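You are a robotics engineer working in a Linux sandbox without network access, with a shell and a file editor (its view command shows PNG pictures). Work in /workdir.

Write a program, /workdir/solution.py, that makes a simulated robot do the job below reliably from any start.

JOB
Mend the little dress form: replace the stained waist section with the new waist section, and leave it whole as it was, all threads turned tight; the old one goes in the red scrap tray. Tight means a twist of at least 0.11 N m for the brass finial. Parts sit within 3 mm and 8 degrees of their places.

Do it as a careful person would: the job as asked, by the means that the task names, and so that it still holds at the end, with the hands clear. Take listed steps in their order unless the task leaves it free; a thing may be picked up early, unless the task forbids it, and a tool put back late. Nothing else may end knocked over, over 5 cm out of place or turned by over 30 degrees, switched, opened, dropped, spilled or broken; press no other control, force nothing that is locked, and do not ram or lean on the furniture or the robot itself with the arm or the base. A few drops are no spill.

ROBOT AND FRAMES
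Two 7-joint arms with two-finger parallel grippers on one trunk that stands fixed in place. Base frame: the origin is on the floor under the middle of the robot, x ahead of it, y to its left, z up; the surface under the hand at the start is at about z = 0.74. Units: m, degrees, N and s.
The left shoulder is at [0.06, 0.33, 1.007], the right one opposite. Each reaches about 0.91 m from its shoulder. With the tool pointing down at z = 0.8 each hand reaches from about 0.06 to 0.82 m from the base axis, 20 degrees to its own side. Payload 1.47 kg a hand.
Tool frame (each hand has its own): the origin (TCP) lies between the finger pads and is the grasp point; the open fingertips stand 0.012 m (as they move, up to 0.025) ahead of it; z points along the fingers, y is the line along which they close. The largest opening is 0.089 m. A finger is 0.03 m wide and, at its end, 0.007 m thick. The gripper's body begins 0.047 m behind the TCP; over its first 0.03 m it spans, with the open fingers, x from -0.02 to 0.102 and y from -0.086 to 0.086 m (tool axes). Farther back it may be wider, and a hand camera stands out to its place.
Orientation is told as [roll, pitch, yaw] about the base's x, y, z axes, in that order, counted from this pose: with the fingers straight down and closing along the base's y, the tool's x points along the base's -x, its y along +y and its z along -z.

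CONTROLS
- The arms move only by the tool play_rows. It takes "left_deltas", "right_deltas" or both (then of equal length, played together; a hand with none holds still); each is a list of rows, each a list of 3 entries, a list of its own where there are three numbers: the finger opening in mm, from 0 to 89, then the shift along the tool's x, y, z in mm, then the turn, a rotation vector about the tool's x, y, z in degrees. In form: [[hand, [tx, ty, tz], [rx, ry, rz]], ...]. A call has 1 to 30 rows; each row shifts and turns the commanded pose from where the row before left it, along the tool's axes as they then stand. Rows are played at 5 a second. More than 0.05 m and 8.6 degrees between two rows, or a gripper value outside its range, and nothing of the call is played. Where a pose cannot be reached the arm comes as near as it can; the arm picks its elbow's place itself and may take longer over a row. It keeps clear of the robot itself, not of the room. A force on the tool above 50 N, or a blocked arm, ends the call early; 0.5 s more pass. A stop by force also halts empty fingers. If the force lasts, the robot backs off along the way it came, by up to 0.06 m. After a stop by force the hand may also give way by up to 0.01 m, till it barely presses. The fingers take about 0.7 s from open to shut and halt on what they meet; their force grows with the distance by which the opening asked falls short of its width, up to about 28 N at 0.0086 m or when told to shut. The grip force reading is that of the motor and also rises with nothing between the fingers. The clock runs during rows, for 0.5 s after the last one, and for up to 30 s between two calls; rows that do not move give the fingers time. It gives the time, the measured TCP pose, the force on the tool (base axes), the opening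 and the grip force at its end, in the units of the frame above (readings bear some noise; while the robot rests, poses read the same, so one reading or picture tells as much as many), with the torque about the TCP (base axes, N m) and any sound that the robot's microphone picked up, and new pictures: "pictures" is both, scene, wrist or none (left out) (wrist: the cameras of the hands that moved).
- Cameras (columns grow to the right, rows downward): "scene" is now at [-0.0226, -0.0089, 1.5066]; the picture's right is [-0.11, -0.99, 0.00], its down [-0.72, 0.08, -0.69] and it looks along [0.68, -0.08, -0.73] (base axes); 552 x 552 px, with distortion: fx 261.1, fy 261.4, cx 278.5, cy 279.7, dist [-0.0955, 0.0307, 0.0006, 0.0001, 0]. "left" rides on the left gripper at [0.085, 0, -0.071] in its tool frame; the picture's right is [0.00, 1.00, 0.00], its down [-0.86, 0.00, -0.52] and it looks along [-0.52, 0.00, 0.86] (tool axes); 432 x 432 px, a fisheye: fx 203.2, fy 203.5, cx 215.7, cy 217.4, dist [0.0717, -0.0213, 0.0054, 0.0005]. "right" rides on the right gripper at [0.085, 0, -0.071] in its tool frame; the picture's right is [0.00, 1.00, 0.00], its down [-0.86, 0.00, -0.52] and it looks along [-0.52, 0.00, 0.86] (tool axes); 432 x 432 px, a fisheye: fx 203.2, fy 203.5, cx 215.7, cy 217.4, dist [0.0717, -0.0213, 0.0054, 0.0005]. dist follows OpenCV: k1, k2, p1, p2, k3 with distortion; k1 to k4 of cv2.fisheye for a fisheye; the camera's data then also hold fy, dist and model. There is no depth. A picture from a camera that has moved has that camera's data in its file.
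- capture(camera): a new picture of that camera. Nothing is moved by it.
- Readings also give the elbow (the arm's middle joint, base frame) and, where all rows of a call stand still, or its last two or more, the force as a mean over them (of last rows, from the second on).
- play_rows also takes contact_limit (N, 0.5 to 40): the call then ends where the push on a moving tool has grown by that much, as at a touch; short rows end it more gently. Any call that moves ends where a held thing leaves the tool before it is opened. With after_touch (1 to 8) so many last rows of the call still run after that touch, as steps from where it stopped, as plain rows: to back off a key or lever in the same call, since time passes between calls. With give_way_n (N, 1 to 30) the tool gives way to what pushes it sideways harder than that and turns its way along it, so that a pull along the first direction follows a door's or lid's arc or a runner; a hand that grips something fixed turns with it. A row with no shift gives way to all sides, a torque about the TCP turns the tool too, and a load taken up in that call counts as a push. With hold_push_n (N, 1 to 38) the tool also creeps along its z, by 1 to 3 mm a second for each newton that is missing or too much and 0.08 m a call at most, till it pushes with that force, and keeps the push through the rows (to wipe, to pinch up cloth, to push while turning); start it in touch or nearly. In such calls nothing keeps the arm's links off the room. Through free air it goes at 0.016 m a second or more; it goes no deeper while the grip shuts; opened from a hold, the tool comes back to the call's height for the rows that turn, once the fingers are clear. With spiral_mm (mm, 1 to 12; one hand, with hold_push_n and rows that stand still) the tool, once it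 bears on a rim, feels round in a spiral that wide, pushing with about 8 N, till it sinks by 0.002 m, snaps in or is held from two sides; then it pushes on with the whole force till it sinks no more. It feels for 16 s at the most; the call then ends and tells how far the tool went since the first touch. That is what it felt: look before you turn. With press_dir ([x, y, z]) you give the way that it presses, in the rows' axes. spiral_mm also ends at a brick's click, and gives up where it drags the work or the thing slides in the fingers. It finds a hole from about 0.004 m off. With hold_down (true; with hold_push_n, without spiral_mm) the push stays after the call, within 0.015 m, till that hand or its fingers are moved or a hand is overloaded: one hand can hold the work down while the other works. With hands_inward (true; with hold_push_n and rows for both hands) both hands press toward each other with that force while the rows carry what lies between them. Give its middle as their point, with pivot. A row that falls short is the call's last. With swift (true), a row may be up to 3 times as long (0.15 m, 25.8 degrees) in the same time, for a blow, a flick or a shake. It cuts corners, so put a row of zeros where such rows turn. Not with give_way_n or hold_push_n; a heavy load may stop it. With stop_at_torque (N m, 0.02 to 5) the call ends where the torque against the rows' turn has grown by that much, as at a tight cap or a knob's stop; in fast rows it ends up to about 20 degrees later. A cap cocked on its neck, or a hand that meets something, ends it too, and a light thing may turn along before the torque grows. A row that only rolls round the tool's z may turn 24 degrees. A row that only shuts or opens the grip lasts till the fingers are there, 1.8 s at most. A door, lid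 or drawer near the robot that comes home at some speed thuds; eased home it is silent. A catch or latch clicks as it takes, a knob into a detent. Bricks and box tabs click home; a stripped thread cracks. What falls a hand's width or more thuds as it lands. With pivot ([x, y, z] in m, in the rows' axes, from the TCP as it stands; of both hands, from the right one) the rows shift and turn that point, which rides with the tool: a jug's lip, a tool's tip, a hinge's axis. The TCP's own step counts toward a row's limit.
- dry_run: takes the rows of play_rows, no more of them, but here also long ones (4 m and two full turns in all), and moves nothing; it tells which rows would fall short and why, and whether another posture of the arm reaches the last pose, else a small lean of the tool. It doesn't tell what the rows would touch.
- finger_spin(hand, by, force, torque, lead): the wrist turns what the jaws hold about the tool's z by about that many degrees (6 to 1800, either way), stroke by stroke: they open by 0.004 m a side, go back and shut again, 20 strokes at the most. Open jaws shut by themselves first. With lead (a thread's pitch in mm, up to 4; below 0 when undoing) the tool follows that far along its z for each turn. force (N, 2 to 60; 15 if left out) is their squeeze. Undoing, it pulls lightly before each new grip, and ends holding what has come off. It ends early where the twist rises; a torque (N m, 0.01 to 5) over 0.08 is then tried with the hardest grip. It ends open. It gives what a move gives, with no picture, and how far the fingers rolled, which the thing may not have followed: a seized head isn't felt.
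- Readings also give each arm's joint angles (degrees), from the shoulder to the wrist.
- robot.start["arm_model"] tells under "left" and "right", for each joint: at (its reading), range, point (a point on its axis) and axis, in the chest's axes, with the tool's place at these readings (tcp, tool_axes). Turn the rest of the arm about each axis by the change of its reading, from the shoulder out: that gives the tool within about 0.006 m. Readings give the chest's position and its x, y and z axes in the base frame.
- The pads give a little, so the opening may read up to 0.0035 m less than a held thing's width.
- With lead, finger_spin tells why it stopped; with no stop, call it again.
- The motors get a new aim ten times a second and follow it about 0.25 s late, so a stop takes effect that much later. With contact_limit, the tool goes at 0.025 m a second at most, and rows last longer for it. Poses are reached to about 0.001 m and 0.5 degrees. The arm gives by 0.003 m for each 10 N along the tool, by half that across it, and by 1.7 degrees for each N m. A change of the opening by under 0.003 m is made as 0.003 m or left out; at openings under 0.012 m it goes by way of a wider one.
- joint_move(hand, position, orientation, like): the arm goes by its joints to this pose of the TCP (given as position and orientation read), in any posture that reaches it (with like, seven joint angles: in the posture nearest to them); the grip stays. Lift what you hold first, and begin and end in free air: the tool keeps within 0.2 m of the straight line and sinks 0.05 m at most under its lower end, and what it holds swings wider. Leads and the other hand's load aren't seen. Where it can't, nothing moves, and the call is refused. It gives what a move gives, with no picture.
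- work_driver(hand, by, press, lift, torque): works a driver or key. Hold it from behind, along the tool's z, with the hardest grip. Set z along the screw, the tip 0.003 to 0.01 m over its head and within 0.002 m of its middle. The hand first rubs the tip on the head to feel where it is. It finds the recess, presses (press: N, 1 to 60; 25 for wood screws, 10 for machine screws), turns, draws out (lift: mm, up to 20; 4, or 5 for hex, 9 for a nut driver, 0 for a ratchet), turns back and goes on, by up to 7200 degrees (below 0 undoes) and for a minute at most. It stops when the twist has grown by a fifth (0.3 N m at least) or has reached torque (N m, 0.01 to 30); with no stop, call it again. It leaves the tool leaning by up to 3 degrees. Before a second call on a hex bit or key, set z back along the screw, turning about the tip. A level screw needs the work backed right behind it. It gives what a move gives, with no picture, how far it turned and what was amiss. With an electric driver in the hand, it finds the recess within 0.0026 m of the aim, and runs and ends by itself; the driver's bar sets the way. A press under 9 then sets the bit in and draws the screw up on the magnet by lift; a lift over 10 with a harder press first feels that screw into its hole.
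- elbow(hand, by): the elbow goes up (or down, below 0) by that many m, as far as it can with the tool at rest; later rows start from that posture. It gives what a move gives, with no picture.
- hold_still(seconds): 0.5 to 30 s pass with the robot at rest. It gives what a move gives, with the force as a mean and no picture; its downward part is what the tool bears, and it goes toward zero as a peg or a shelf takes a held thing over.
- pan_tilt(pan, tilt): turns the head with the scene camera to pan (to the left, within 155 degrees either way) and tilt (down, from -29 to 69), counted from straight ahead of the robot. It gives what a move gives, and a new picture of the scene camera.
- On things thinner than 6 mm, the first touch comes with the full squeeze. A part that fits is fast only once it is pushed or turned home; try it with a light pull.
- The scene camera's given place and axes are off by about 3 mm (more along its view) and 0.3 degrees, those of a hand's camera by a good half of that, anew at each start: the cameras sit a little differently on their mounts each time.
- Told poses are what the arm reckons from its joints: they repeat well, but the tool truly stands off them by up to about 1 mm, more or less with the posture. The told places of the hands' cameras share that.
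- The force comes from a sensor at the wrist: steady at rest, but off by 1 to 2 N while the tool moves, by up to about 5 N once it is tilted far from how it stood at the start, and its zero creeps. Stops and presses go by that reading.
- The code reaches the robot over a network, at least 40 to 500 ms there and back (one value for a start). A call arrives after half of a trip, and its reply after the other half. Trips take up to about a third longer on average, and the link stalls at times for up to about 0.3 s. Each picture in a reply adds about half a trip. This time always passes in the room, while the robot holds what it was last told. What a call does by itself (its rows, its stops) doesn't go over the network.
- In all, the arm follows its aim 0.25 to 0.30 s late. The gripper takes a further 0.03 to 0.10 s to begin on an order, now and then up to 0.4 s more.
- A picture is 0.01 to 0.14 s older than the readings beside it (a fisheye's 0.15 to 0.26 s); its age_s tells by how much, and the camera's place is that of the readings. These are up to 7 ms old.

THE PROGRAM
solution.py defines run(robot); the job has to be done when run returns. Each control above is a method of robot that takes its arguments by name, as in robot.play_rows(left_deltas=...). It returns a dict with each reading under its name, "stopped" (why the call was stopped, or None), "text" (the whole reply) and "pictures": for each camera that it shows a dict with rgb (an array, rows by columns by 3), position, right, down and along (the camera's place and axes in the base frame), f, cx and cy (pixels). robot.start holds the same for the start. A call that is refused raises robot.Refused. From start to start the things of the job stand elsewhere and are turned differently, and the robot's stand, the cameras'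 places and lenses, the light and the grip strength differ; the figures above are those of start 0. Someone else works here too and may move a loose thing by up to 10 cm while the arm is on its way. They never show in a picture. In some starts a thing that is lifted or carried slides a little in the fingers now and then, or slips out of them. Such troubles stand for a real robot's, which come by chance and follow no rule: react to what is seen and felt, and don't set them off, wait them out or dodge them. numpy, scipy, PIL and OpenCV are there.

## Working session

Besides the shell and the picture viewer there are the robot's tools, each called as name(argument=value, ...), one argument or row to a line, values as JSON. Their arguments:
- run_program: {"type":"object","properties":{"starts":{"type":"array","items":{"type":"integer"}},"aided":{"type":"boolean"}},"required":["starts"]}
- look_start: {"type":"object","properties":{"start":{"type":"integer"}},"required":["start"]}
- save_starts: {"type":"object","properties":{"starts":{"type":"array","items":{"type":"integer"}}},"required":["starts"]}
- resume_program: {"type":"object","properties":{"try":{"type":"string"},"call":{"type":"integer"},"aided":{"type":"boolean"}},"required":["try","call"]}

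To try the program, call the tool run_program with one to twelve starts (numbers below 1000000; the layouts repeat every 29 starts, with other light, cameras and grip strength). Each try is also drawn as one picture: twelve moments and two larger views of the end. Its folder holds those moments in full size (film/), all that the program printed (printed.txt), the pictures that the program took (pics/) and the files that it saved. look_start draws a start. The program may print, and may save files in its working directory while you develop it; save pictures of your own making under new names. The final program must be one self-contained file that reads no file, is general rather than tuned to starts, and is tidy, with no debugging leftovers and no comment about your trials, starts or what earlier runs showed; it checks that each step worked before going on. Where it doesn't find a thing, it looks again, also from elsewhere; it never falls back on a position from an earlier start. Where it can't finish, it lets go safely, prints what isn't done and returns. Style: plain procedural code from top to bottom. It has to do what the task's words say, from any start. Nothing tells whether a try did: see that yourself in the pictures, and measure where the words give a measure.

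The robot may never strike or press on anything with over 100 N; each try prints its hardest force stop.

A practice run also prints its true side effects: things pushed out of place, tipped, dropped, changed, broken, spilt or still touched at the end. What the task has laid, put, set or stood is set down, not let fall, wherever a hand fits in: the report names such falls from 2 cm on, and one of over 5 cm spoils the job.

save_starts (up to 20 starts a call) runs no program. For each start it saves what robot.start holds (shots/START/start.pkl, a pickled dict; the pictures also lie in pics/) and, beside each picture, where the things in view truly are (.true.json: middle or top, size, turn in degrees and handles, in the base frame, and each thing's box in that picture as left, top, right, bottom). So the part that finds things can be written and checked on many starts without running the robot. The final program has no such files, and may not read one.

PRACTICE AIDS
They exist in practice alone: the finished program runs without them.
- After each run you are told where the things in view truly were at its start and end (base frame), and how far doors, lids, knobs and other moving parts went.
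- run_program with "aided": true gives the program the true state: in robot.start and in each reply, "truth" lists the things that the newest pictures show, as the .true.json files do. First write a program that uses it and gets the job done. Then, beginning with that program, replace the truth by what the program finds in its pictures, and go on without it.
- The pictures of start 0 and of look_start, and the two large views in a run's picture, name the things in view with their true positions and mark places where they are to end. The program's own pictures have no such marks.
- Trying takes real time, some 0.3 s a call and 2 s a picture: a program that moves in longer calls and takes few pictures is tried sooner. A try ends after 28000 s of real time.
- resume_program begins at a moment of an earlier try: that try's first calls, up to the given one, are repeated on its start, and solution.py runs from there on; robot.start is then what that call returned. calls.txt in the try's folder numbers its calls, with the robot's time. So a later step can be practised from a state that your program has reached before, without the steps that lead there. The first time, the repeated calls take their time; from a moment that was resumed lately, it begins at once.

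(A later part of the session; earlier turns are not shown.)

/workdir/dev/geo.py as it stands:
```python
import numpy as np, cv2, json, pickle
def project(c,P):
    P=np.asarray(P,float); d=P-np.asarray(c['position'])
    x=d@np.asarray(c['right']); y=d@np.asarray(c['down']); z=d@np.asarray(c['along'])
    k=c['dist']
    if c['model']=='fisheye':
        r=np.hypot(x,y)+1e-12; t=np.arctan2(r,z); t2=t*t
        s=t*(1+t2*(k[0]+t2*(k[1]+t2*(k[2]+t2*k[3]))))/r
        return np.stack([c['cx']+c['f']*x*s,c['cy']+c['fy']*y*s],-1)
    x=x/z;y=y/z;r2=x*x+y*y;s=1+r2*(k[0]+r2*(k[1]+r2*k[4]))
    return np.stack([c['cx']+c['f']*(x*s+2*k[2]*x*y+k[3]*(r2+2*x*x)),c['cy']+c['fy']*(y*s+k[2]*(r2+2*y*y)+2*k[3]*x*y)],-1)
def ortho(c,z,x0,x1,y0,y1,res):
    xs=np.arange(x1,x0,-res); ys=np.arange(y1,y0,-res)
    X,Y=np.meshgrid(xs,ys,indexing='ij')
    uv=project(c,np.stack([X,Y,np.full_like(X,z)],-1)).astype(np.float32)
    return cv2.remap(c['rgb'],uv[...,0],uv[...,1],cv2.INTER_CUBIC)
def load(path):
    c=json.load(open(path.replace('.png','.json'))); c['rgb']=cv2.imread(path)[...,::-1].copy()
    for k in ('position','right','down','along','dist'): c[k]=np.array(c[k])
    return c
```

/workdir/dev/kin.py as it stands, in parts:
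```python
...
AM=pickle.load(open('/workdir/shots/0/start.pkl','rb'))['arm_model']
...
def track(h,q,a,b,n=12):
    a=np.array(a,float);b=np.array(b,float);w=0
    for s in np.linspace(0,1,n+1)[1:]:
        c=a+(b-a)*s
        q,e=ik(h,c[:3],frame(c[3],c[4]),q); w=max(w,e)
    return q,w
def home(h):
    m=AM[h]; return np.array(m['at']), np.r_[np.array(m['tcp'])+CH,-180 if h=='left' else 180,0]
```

View /workdir/tmp/a.png

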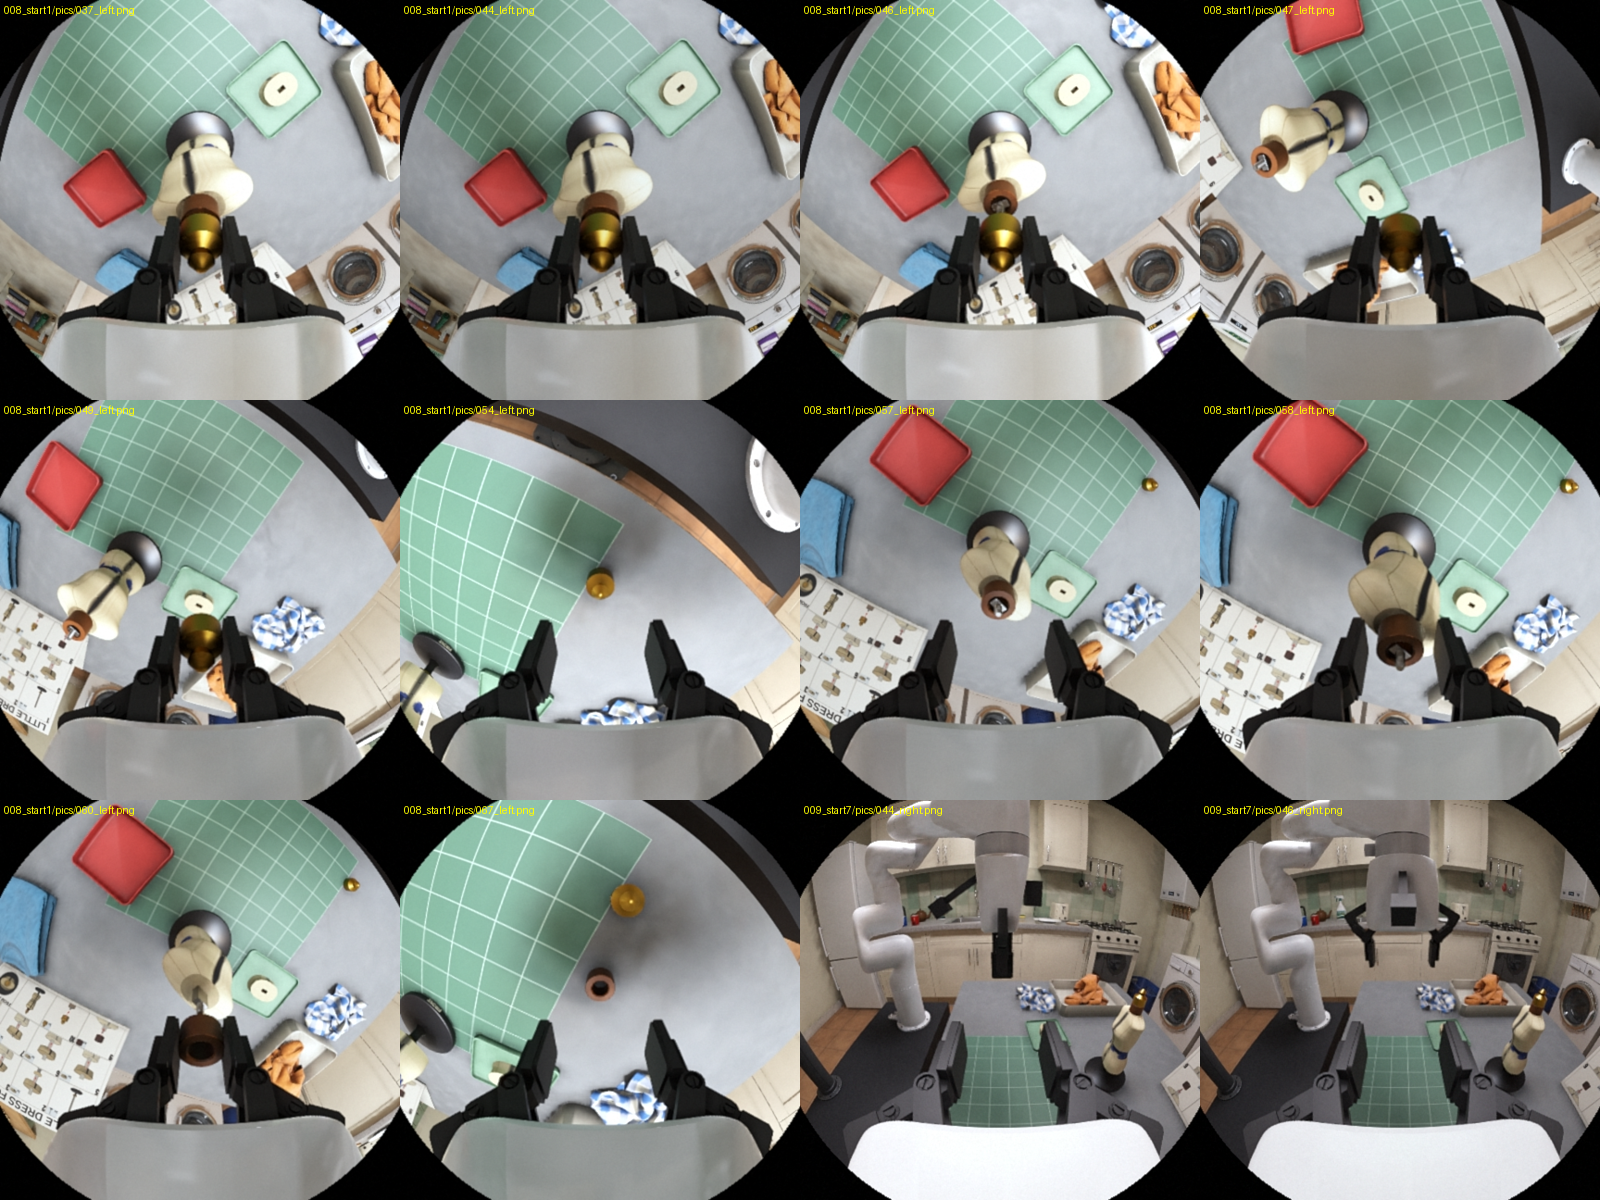

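View /workdir/tmp/b.png

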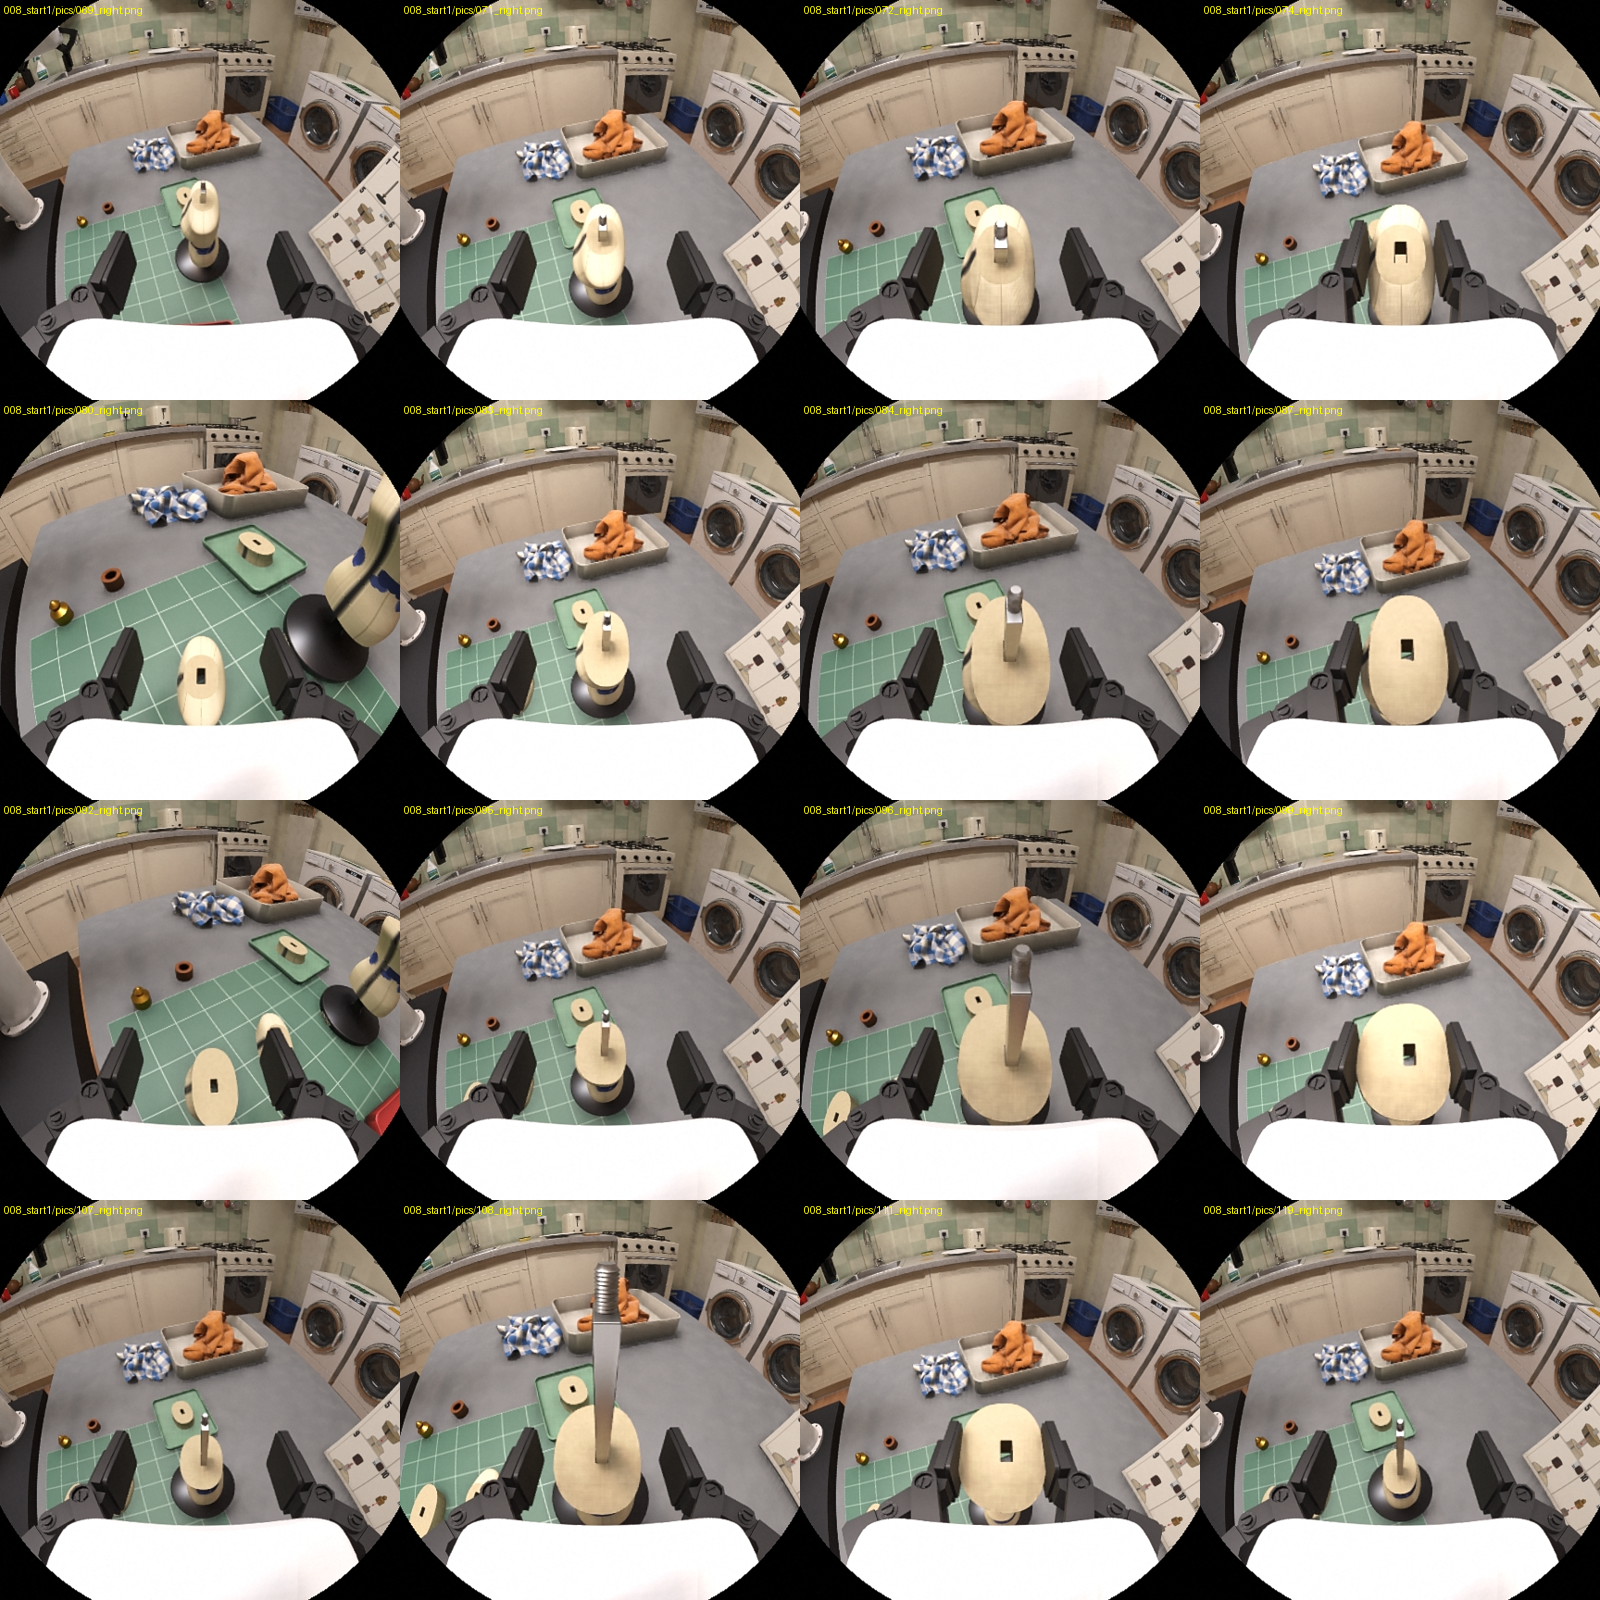

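```bash
cd /workdir && cat > tmp/m1.py <<'E'
import sys; sys.path.insert(0,'dev')
from geo import *
def plane(c,o,u,v,n,m,res):
    A,B=np.meshgrid((np.arange(n)-n/2)*res,(np.arange(m)-m/2)*res)
    P=np.array(o)+A[...,None]*np.array(u)+B[...,None]*np.array(v)
    uv=project(c,P).astype(np.float32)
    im=cv2.remap(c['rgb'],uv[...,0],uv[...,1],cv2.INTER_CUBIC)
    return im
def grid(im,res,step):
    im=im.copy(); m,n=im.shape[:2]
    for k in range(-40,41):
        x=int(round(n/2+k*step/res)); y=int(round(m/2+k*step/res))
        col=(255,0,0) if k==0 else (0,255,255)
        if 0<=x<n: im[::4,x]=col
        if 0<=y<m: im[y,::4]=col
    return im
c=load('runs/009_start7/pics/044_right.png'); print(c['position'])
a=grid(plane(c,[0.38,0.1,1.15],[1,0,0],[0,0,-1],700,700,0.0005),0.0005,0.02)
c=load('runs/009_start7/pics/046_right.png')
b=grid(plane(c,[0.38,0.1,1.15],[1,0,0],[0,0,-1],700,700,0.0005),0.0005,0.02)
cv2.imwrite('tmp/a.png',np.hstack([a,b])[...,::-1])
E
python3 tmp/m1.py; grep -n "" runs/008_start1/printed.txt | sed -n 40,110p | cut -c1-230
```

```text
[ 0.3802 -0.1904  1.1455]
40:    ["left joints allow a turn about the tool's z of: [340.0, -30.0]"] None
41:tot 2125.7 wall 167.82773065567017
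42:pull t 79.4 [0.5585, 0.0294, 1.0043] [-0.2, -0.2, -44.6] F [0.0, 0.8, -1.0] M [-0.12, 0.0, 0.0] gap 0.0276 25.0 q [70.2, 30.3, -53.4, 82.4, 24.5, 79.3, 151.6] None
43:   truth brass finial [0.559, 0.029, 0.993] -57.0 0 [0.976, 1.01]
44:   truth dress form foot [0.559, 0.029, 0.86] -111.0 0 [0.74, 0.981]
45: t 80.7 [0.559, 0.0293, 1.0298] [0.0, 0.3, -44.6] F [0.0, 0.7, -0.6] M [-0.1, -0.01, 0.0] gap 0.0276 25.0 q [68.5, 30.5, -53.1, 77.2, 24.0, 84.2, 152.3] None
46:   truth brass finial [0.559, 0.03, 1.019] -57.0 0 [1.002, 1.036]
47:   truth dress form foot [0.559, 0.029, 0.86] -111.0 0 [0.74, 0.981]
48: t 89.2 [0.4588, 0.1293, 1.0301] [0.0, 0.0, 30.1] F [-0.1, 0.4, -0.6] M [-0.05, -0.01, 0.01] gap 0.0276 24.8 q [64.9, -7.8, -35.9, 113.4, -4.8, 73.0, -119.3] None
49: t 92.5 [0.2815, 0.2183, 0.7902] [0.0, 0.0, 30.3] F [-0.1, 0.9, -0.8] M [-0.13, -0.03, 0.0] gap 0.0276 24.2 q [52.8, -25.2, -33.8, 172.2, -26.6, 31.9, -105.1] None
50:STOP stopped in row 1 (left hand): the force on the tool changed by as much as was asked; the commanded pose now lies on the row's line, as far along as the tool got
51: t 94.6 [0.2801, 0.2199, 0.7672] [0.1, 0.0, 29.8] F [-0.2, 0.3, -1.0] M [-0.03, -0.03, 0.01] gap 0.0276 25.1 q [54.0, -18.0, -35.8, 173.0, -26.3, 24.1, -106.3] stopped in row 1 (left hand): the force on the tool changed by as m
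52:   truth brass finial [0.281, 0.22, 0.757] 19.0 0 [0.74, 0.774]
53: t 103.3 [0.5583, 0.0286, 0.9764] [0.0, 0.0, 30.1] F [-0.2, 0.2, 0.5] M [-0.03, -0.03, 0.01] gap 0.0451 0.1 q [56.4, 24.7, -31.9, 86.7, 13.4, 72.5, -127.2] None
54:neck t 104.8 [0.5583, 0.0287, 0.9766] [0.0, 0.0, 30.1] F [-0.1, -0.1, 0.5] M [0.01, -0.01, 0.01] gap 0.0283 25.0 q [56.4, 24.6, -32.0, 86.8, 13.4, 72.4, -127.1] None
55: t 106.8 [0.5581, 0.0291, 1.0296] [0.0, 0.0, 30.1] F [0.2, 0.1, -0.1] M [-0.01, 0.04, 0.01] gap 0.0283 25.5 q [54.8, 23.9, -31.4, 78.8, 12.4, 80.7, -126.3] None
56:   truth neck block [0.559, 0.03, 1.012] -111.0 0 [1.002, 1.022]
57:   truth dress form foot [0.559, 0.029, 0.86] -111.0 0 [0.74, 0.981]
58: t 111.2 [0.3591, 0.2405, 0.7901] [-0.1, 0.1, 30.2] F [-0.1, 0.5, 0.3] M [-0.07, 0.0, 0.01] gap 0.0283 24.8 q [54.5, -10.8, -40.9, 160.6, -14.6, 28.4, -122.8] None
59:STOP stopped in row 1 (left hand): the force on the tool changed by as much as was asked; the commanded pose now lies on the row's line, as far along as the tool got
60: t 113.2 [0.3606, 0.2395, 0.7673] [0.0, 0.1, 30.2] F [-0.2, 0.4, 0.3] M [-0.06, -0.03, 0.0] gap 0.028 25.0 q [57.8, -4.0, -42.7, 160.8, -6.7, 22.4, -128.4] stopped in row 1 (left hand): the force on the tool changed by as much 
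61:   truth neck block [0.362, 0.24, 0.75] -106.0 0 [0.74, 0.76]
62:wall 219.0195827484131
63: t 121.5 [0.5166, -0.0834, 1.04] [0.0, 69.9, -110.8] F [-0.1, -0.2, 0.5] M [-0.07, 0.01, 0.01] gap 0.0889 0.0 q [76.0, -19.2, -57.9, 136.2, 82.9, 36.5, -120.6] None
64:at t 124.4 [0.5561, 0.0224, 0.9505] [-0.7, 70.2, -111.5] F [-0.2, -0.1, 0.6] M [-0.07, 0.02, 0.0] gap 0.0801 0.0 q [78.3, 22.5, -58.8, 125.0, 117.6, 60.1, -129.7] None
65:shoulder section t 125.9 [0.5566, 0.0216, 0.9508] [-0.6, 70.3, -111.5] F [1.2, -1.0, 0.9] M [-0.05, 0.0, -0.01] gap 0.0451 25.0 q [78.2, 22.5, -58.8, 125.0, 117.6, 60.1, -129.7] None
66: t 127.7 [0.557, 0.0224, 1.0208] [0.5, 69.9, -110.4] F [-0.2, -0.2, 0.1] M [-0.05, 0.0, 0.0] gap 0.0451 25.2 q [83.6, 11.0, -61.8, 122.5, 106.5, 49.8, -122.4] None
67:   truth shoulder section [0.56, 0.03, 1.008] -111.0 1 [0.996, 1.019]
68:   truth dress form foot [0.559, 0.029, 0.86] -111.0 0 [0.74, 0.981]
69: t 129.8 [0.4, 0.0608, 0.98] [-0.1, 69.8, -120.1] F [0.3, -0.3, 0.3] M [-0.06, 0.05, 0.06] gap 0.0451 25.6 q [90.6, -12.5, -43.5, 140.4, 156.0, 20.8, -169.8] None
70: t 131.7 [0.3999, 0.059, 0.7849] [-0.2, 69.8, -120.2] F [-0.2, -0.3, 0.5] M [-0.08, 0.03, 0.01] gap 0.0451 25.2 q [84.0, 28.7, -37.3, 145.3, 163.5, 62.7, -159.2] None
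71:STOP stopped in row 1 (right hand): the force on the tool changed by as much as was asked; the commanded pose now lies on the row's line, as far along as the tool got
72:down t 133.6 [0.4004, 0.0601, 0.7644] [0.3, 70.1, -120.2] F [-1.4, -2.2, 5.9] M [-0.5, 0.4, 0.06] gap 0.0451 24.8 q [82.8, 33.5, -35.0, 144.1, 166.3, 66.1, -159.1] stopped in row 1 (right hand): the force on the tool changed by
73:   truth shoulder section [0.404, 0.067, 0.751] -120.0 0 [0.74, 0.762]
74: t 140.6 [0.5226, -0.0637, 1.0204] [-0.1, 70.1, -111.1] F [-0.3, -0.1, 0.8] M [-0.1, 0.01, -0.01] gap 0.0889 0.1 q [77.4, -11.1, -59.2, 134.8, 92.0, 41.2, -126.1] None
75:wall 242.50943231582642
76:at t 143.3 [0.5529, 0.0219, 0.9278] [0.0, 70.2, -111.1] F [0.3, -0.6, 0.8] M [-0.06, 0.03, 0.08] gap 0.0801 0.1 q [75.7, 24.4, -55.7, 126.0, 120.5, 61.3, -132.8] None
77:chest section t 145.3 [0.5528, 0.0223, 0.9278] [0.1, 70.2, -111.1] F [-0.2, -0.5, 0.6] M [-0.08, 0.0, -0.01] gap 0.0556 24.7 q [75.7, 24.4, -55.6, 126.0, 120.5, 61.2, -132.9] None
78: t 147.5 [0.5531, 0.024, 1.0205] [0.6, 69.6, -110.1] F [-0.2, -0.3, 0.3] M [-0.06, 0.01, 0.0] gap 0.0556 24.5 q [81.7, 9.4, -58.9, 122.9, 105.6, 48.2, -122.6] None
79:   truth chest section [0.556, 0.032, 1.009] -110.0 1 [0.997, 1.02]
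80:   truth dress form foot [0.559, 0.029, 0.86] -111.0 0 [0.74, 0.981]
81: t 150.0 [0.2906, 0.0592, 0.98] [0.0, 69.9, -120.0] F [0.1, -0.7, 0.5] M [-0.07, 0.04, 0.04] gap 0.0556 24.5 q [50.4, -23.1, 9.8, 153.0, 174.8, 20.2, -171.7] None
82: t 152.4 [0.2895, 0.061, 0.8621] [-0.5, 70.0, -120.9] F [-0.2, -0.4, 0.3] M [-0.06, 0.04, 0.03] gap 0.0556 25.3 q [-17.3, -62.6, 99.1, 159.8, 175.6, 49.7, -111.0] None
83:down t 153.3 [0.2901, 0.0613, 0.8577] [-1.1, 69.6, -120.9] F [-0.1, -0.3, 0.3] M [-0.06, 0.03, 0.01] gap 0.0556 25.1 q [-16.0, -72.9, 102.4, 160.0, 175.2, 51.7, -99.8] None
84:   truth chest section [0.303, 0.063, 0.751] -117.0 0 [0.74, 0.762]
85: t 159.7 [0.5239, -0.0642, 1.0204] [-0.2, 70.3, -110.9] F [0.4, -0.4, 0.3] M [-0.04, 0.01, 0.07] gap 0.0889 0.2 q [-70.4, -29.4, 74.7, 136.0, 108.7, 77.2, -120.1] None
86:wall 263.7551612854004
87:at t 164.0 [0.5516, 0.0247, 0.9076] [-0.6, 70.2, -111.6] F [0.0, -0.6, 0.7] M [-0.05, 0.02, 0.05] gap 0.0801 0.0 q [-92.7, -40.8, 109.9, 127.6, 129.6, 74.7, -127.0] None
88:bust section t 166.0 [0.5519, 0.0247, 0.9075] [-0.1, 70.3, -111.3] F [1.8, -2.2, 0.6] M [-0.07, 0.01, 0.03] gap 0.0581 24.5 q [-92.6, -40.9, 109.9, 127.6, 129.9, 74.7, -127.2] None
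89: t 168.4 [0.5521, 0.024, 1.0199] [0.0, 70.3, -110.7] F [-0.3, -0.4, 0.2] M [-0.05, 0.01, -0.02] gap 0.0581 24.7 q [-78.5, -31.3, 92.7, 125.0, 116.4, 68.2, -116.1] None
90:   truth bust section [0.555, 0.03, 1.006] -110.0 0 [0.995, 1.018]
91:   truth dress form foot [0.559, 0.029, 0.86] -111.0 0 [0.74, 0.981]
92: t 170.6 [0.3896, -0.0495, 0.9802] [1.1, 69.8, -119.0] F [0.1, -0.4, 0.1] M [-0.03, 0.02, 0.05] gap 0.0581 24.3 q [-25.1, -51.3, 55.3, 164.6, 127.5, 63.7, -113.6] None
93: t 172.9 [0.3892, -0.0497, 0.7851] [-0.8, 69.9, -121.0] F [-0.1, -0.5, 0.3] M [-0.04, 0.02, 0.04] gap 0.0581 24.3 q [29.0, 16.2, -3.4, 157.9, 144.2, 65.5, -175.2] None
94:STOP stopped in row 1 (right hand): the force on the tool changed by as much as was asked; the commanded pose now lies on the row's line, as far along as the tool got
95:down t 174.8 [0.3901, -0.0502, 0.7653] [-1.0, 70.0, -121.2] F [-0.2, -1.0, 1.7] M [-0.02, 0.01, 0.03] gap 0.0581 24.2 q [37.0, 21.8, -10.9, 156.7, 145.4, 70.7, -175.0] stopped in row 1 (right hand): the force on the tool change
96:   truth bust section [0.393, -0.044, 0.751] -120.0 0 [0.74, 0.762]
97: t 181.7 [0.5235, -0.0655, 1.02] [0.3, 69.8, -110.6] F [-0.2, -0.5, 0.4] M [-0.05, 0.0, 0.01] gap 0.0886 0.1 q [37.8, -5.8, -22.5, 134.8, 94.9, 48.1, -125.4] None
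98:wall 288.96977496147156
99:at t 185.6 [0.5559, 0.0219, 0.8848] [0.5, 70.0, -110.6] F [-0.2, -0.5, 0.4] M [-0.04, 0.01, 0.0] gap 0.0794 0.1 q [42.4, 22.1, -19.7, 123.8, 119.5, 53.6, -143.5] None
100:rib section t 187.0 [0.5543, 0.0221, 0.8852] [0.5, 70.0, -110.4] F [-2.5, -1.4, 1.2] M [-0.02, -0.02, 0.04] gap 0.0522 24.7 q [42.5, 21.9, -19.7, 124.0, 119.5, 53.7, -143.6] None
101: t 189.6 [0.5554, 0.0224, 1.0197] [0.5, 70.0, -110.5] F [-0.2, -0.4, 0.2] M [-0.03, -0.01, -0.01] gap 0.0522 24.8 q [44.0, 5.8, -19.1, 122.4, 103.7, 43.0, -124.6] None
102:   truth rib section [0.559, 0.031, 1.007] -111.0 0 [0.995, 1.018]
103:   truth dress form foot [0.559, 0.029, 0.86] -111.0 0 [0.74, 0.981]
104: t 192.2 [0.279, -0.0487, 0.9803] [-0.3, 70.0, -120.6] F [0.0, -0.3, 0.2] M [-0.04, 0.02, 0.02] gap 0.0522 25.2 q [50.5, -50.0, 5.1, 171.0, 148.6, 13.3, -147.5] None
105: t 194.2 [0.2799, -0.0503, 0.8183] [-0.3, 70.0, -120.6] F [-0.1, -0.2, 0.2] M [-0.05, 0.02, 0.02] gap 0.0522 24.8 q [19.4, -4.8, 24.4, 176.7, 162.3, 63.3, -175.4] None
106:down t 195.1 [0.2801, -0.0501, 0.8185] [-0.3, 70.0, -120.5] F [-0.1, -0.4, 0.2] M [-0.04, 0.03, 0.03] gap 0.0522 24.9 q [19.5, -4.8, 24.4, 176.7, 162.3, 63.2, -175.4] None
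107:   truth rib section [0.281, -0.043, 0.751] -119.0 0 [0.74, 0.762]
108: t 202.4 [0.5226, -0.0648, 1.0207] [0.5, 69.8, -110.8] F [-0.1, -0.5, 0.4] M [-0.03, 0.01, 0.01] gap 0.0886 0.0 q [37.5, -6.2, -22.0, 135.0, 95.2, 47.6, -125.4] None
109:wall 314.45636081695557
```

View /workdir/tmp/a.png

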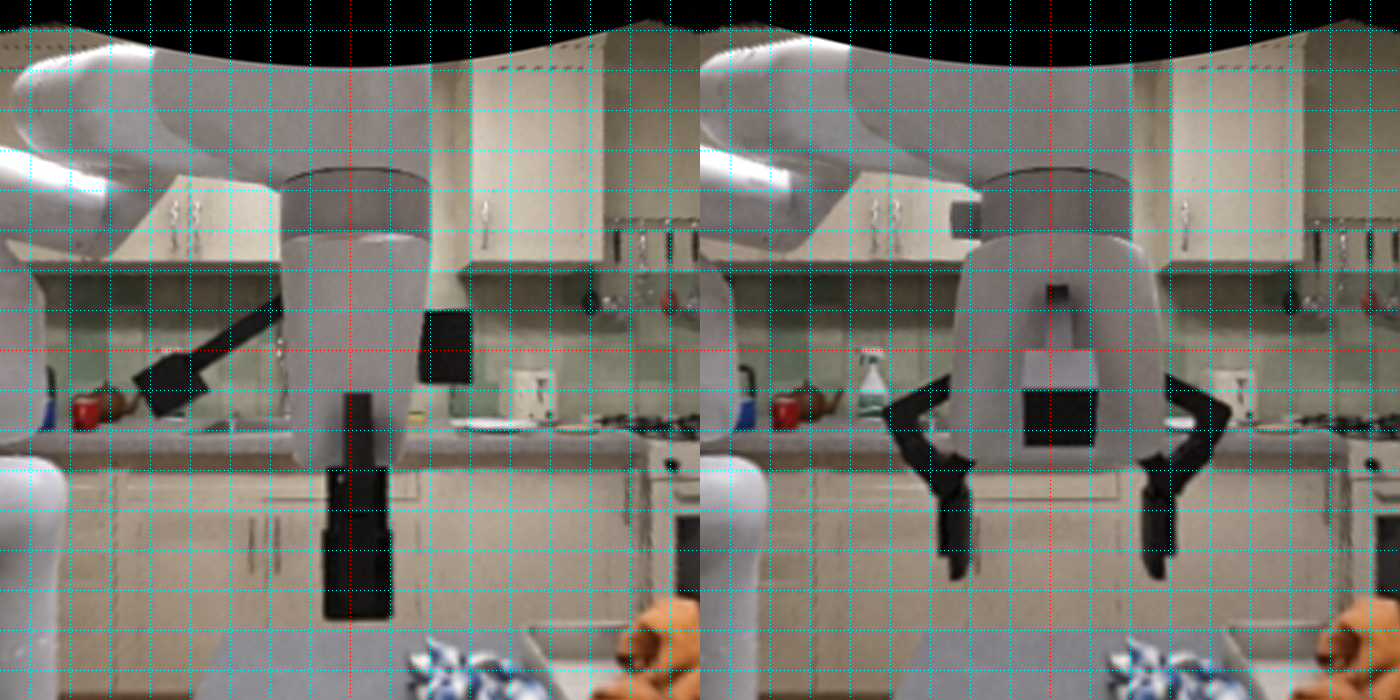

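```bash
cd /workdir && cat > tmp/m2.py <<'E'
import sys; sys.path.insert(0,'dev')
from kin import *
np.set_printoptions(precision=0,suppress=True,linewidth=200)
print(AM['left']['range'])
h='left'
q0,a=home(h)
b=np.array([0.56,0.12,1.02,-80,60])
q1,w=track(h,q0,a,b,20); print(q1,w)
rng=np.array(AM[h]['range'])
for phi in (-75,-90,-105,-120):
    print('phi',phi,' cols y',np.arange(-0.2,0.36,0.05).round(2).tolist())
    for x in (0.28,0.32,0.36,0.40,0.44,0.48):
        s=''
        for y in np.arange(-0.2,0.36,0.05):
            c=np.array([x,y,0.7665,phi,60])
            q,w=track(h,q1,b,c,10)
            m=np.minimum(q-rng[:,0],rng[:,1]-q); j=m.argmin()
            s+=('  ----' if w>1e-3 else ' %3d/%d'%(m[j],j+1))
        print(x,s)
E
python3 tmp/m2.py
cat > tmp/m3.py <<'E'
import sys; sys.path.insert(0,'dev')
from geo import *
ims=[]
for s in range(0,29):
    a=ortho(load(f'shots/{s}/pics/000_left.png'),0.74,0.1,0.95,-0.5,0.65,0.004)
    b=ortho(load(f'shots/{s}/pics/000_right.png'),0.74,0.1,0.95,-0.5,0.65,0.004)
    n=a.shape[1]; k=int(0.65/0.004)
    im=np.hstack([a[:,:k],b[:,k:]]).copy()
    for x in (0.3,0.4): im[int((0.95-x)/0.004),::3]=(255,255,0)
    for y in (-0.2,0,0.2): im[::3,int((0.65-y)/0.004)]=(255,255,0)
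    cv2.putText(im,str(s),(3,15),0,0.5,(255,0,0),2)
    ims.append(im)
ims.append(ims[0]*0)
cv2.imwrite('tmp/a.png',np.vstack([np.hstack(ims[i:i+6]) for i in range(0,30,6)])[...,::-1])
E
python3 tmp/m3.py
```

```text
[[-175.0, 175.0], [-116.0, 118.0], [-175.0, 175.0], [-3.0, 181.0], [-175.0, 175.0], [-95.0, 178.0], [-175.0, 175.0]]
[  49.    5.  -47.  120.   73.   66. -116.] 8.300103160717468e-06
phi -75  cols y [-0.2, -0.15, -0.1, -0.05, -0.0, 0.05, 0.1, 0.15, 0.2, 0.25, 0.3, 0.35]
0.28   10/5   9/7   8/7   6/7   4/7   2/7   1/7  ----  ----  ----  ----  ----
0.32   16/7  14/7  12/7  10/7   8/7   6/7   5/7   3/7   2/7  ----  ----  ----
0.36   21/7  18/7  16/7  14/7  12/7  10/7   8/7   7/7   5/7   4/7   2/7   1/7
0.4   26/7  23/7  20/7  18/7  16/7  14/7  12/7  11/7   9/7   8/7   6/7   4/7
0.44   30/7  27/7  24/7  22/7  20/7  18/7  16/7  14/7  13/7  11/7  10/7   8/7
0.48   35/7  31/7  28/7  26/7  24/7  22/7  20/7  18/7  17/7  15/7  14/7  12/7
phi -90  cols y [-0.2, -0.15, -0.1, -0.05, -0.0, 0.05, 0.1, 0.15, 0.2, 0.25, 0.3, 0.35]
0.28   20/7  16/7  14/7  11/7   8/7   6/7   3/7   1/7  ----  ----  ----  ----
0.32   23/7  20/7  17/7  14/7  12/7   9/7   7/7   4/7   2/7  ----  ----  ----
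0.36   27/7  24/7  21/7  18/7  15/7  12/7  10/7   8/7   5/7   3/7   1/7  ----
0.4   31/7  27/7  24/7  21/7  18/7  16/7  13/7  11/7   9/7   6/7   4/7   2/7
0.44   35/7  31/7  28/7  25/7  22/7  19/7  17/7  14/7  12/7  10/7   7/7   6/7
0.48   39/7  35/7  31/7  28/7  25/7  23/7  20/7  18/7  15/7  13/7  11/7  10/7
phi -105  cols y [-0.2, -0.15, -0.1, -0.05, -0.0, 0.05, 0.1, 0.15, 0.2, 0.25, 0.3, 0.35]
0.28   25/7  21/7  17/7  14/7  11/7   8/7   5/7   2/7  ----  ----  ----  ----
0.32   28/7  24/7  20/7  17/7  14/7  11/7   8/7   4/7   1/7  ----  ----  ----
0.36   31/7  27/7  23/7  20/7  17/7  13/7  10/7   7/7   4/7   1/7  ----  ----
0.4   34/7  30/7  26/7  23/7  19/7  16/7  13/7  10/7   7/7   4/7   1/7   1/7
0.44   38/7  33/7  29/7  26/7  22/7  19/7  16/7  13/7  10/7   7/7   5/7   2/7
0.48   41/7  37/7  33/7  29/7  26/7  22/7  19/7  16/7  14/7  11/7   8/7   6/7
phi -120  cols y [-0.2, -0.15, -0.1, -0.05, -0.0, 0.05, 0.1, 0.15, 0.2, 0.25, 0.3, 0.35]
0.28   28/7  24/7  20/7  16/7  12/7   9/7   5/7   1/7  ----  ----  ----  ----
0.32   31/7  26/7  22/7  18/7  14/7  11/7   7/7   3/7  ----  ----  ----  ----
0.36   34/7  29/7  25/7  21/7  17/7  13/7   9/7   6/7   2/7  ----  ----  ----
0.4   36/7  32/7  27/7  23/7  19/7  15/7  12/7   8/7   5/7   1/7   1/7   1/7
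0.44   40/7  35/7  30/7  26/7  22/7  18/7  15/7  11/7   7/7   4/7   1/7   1/7
0.48   43/7  38/7  33/7  29/7  25/7  21/7  18/7  14/7  11/7   8/7   5/7   2/7
```

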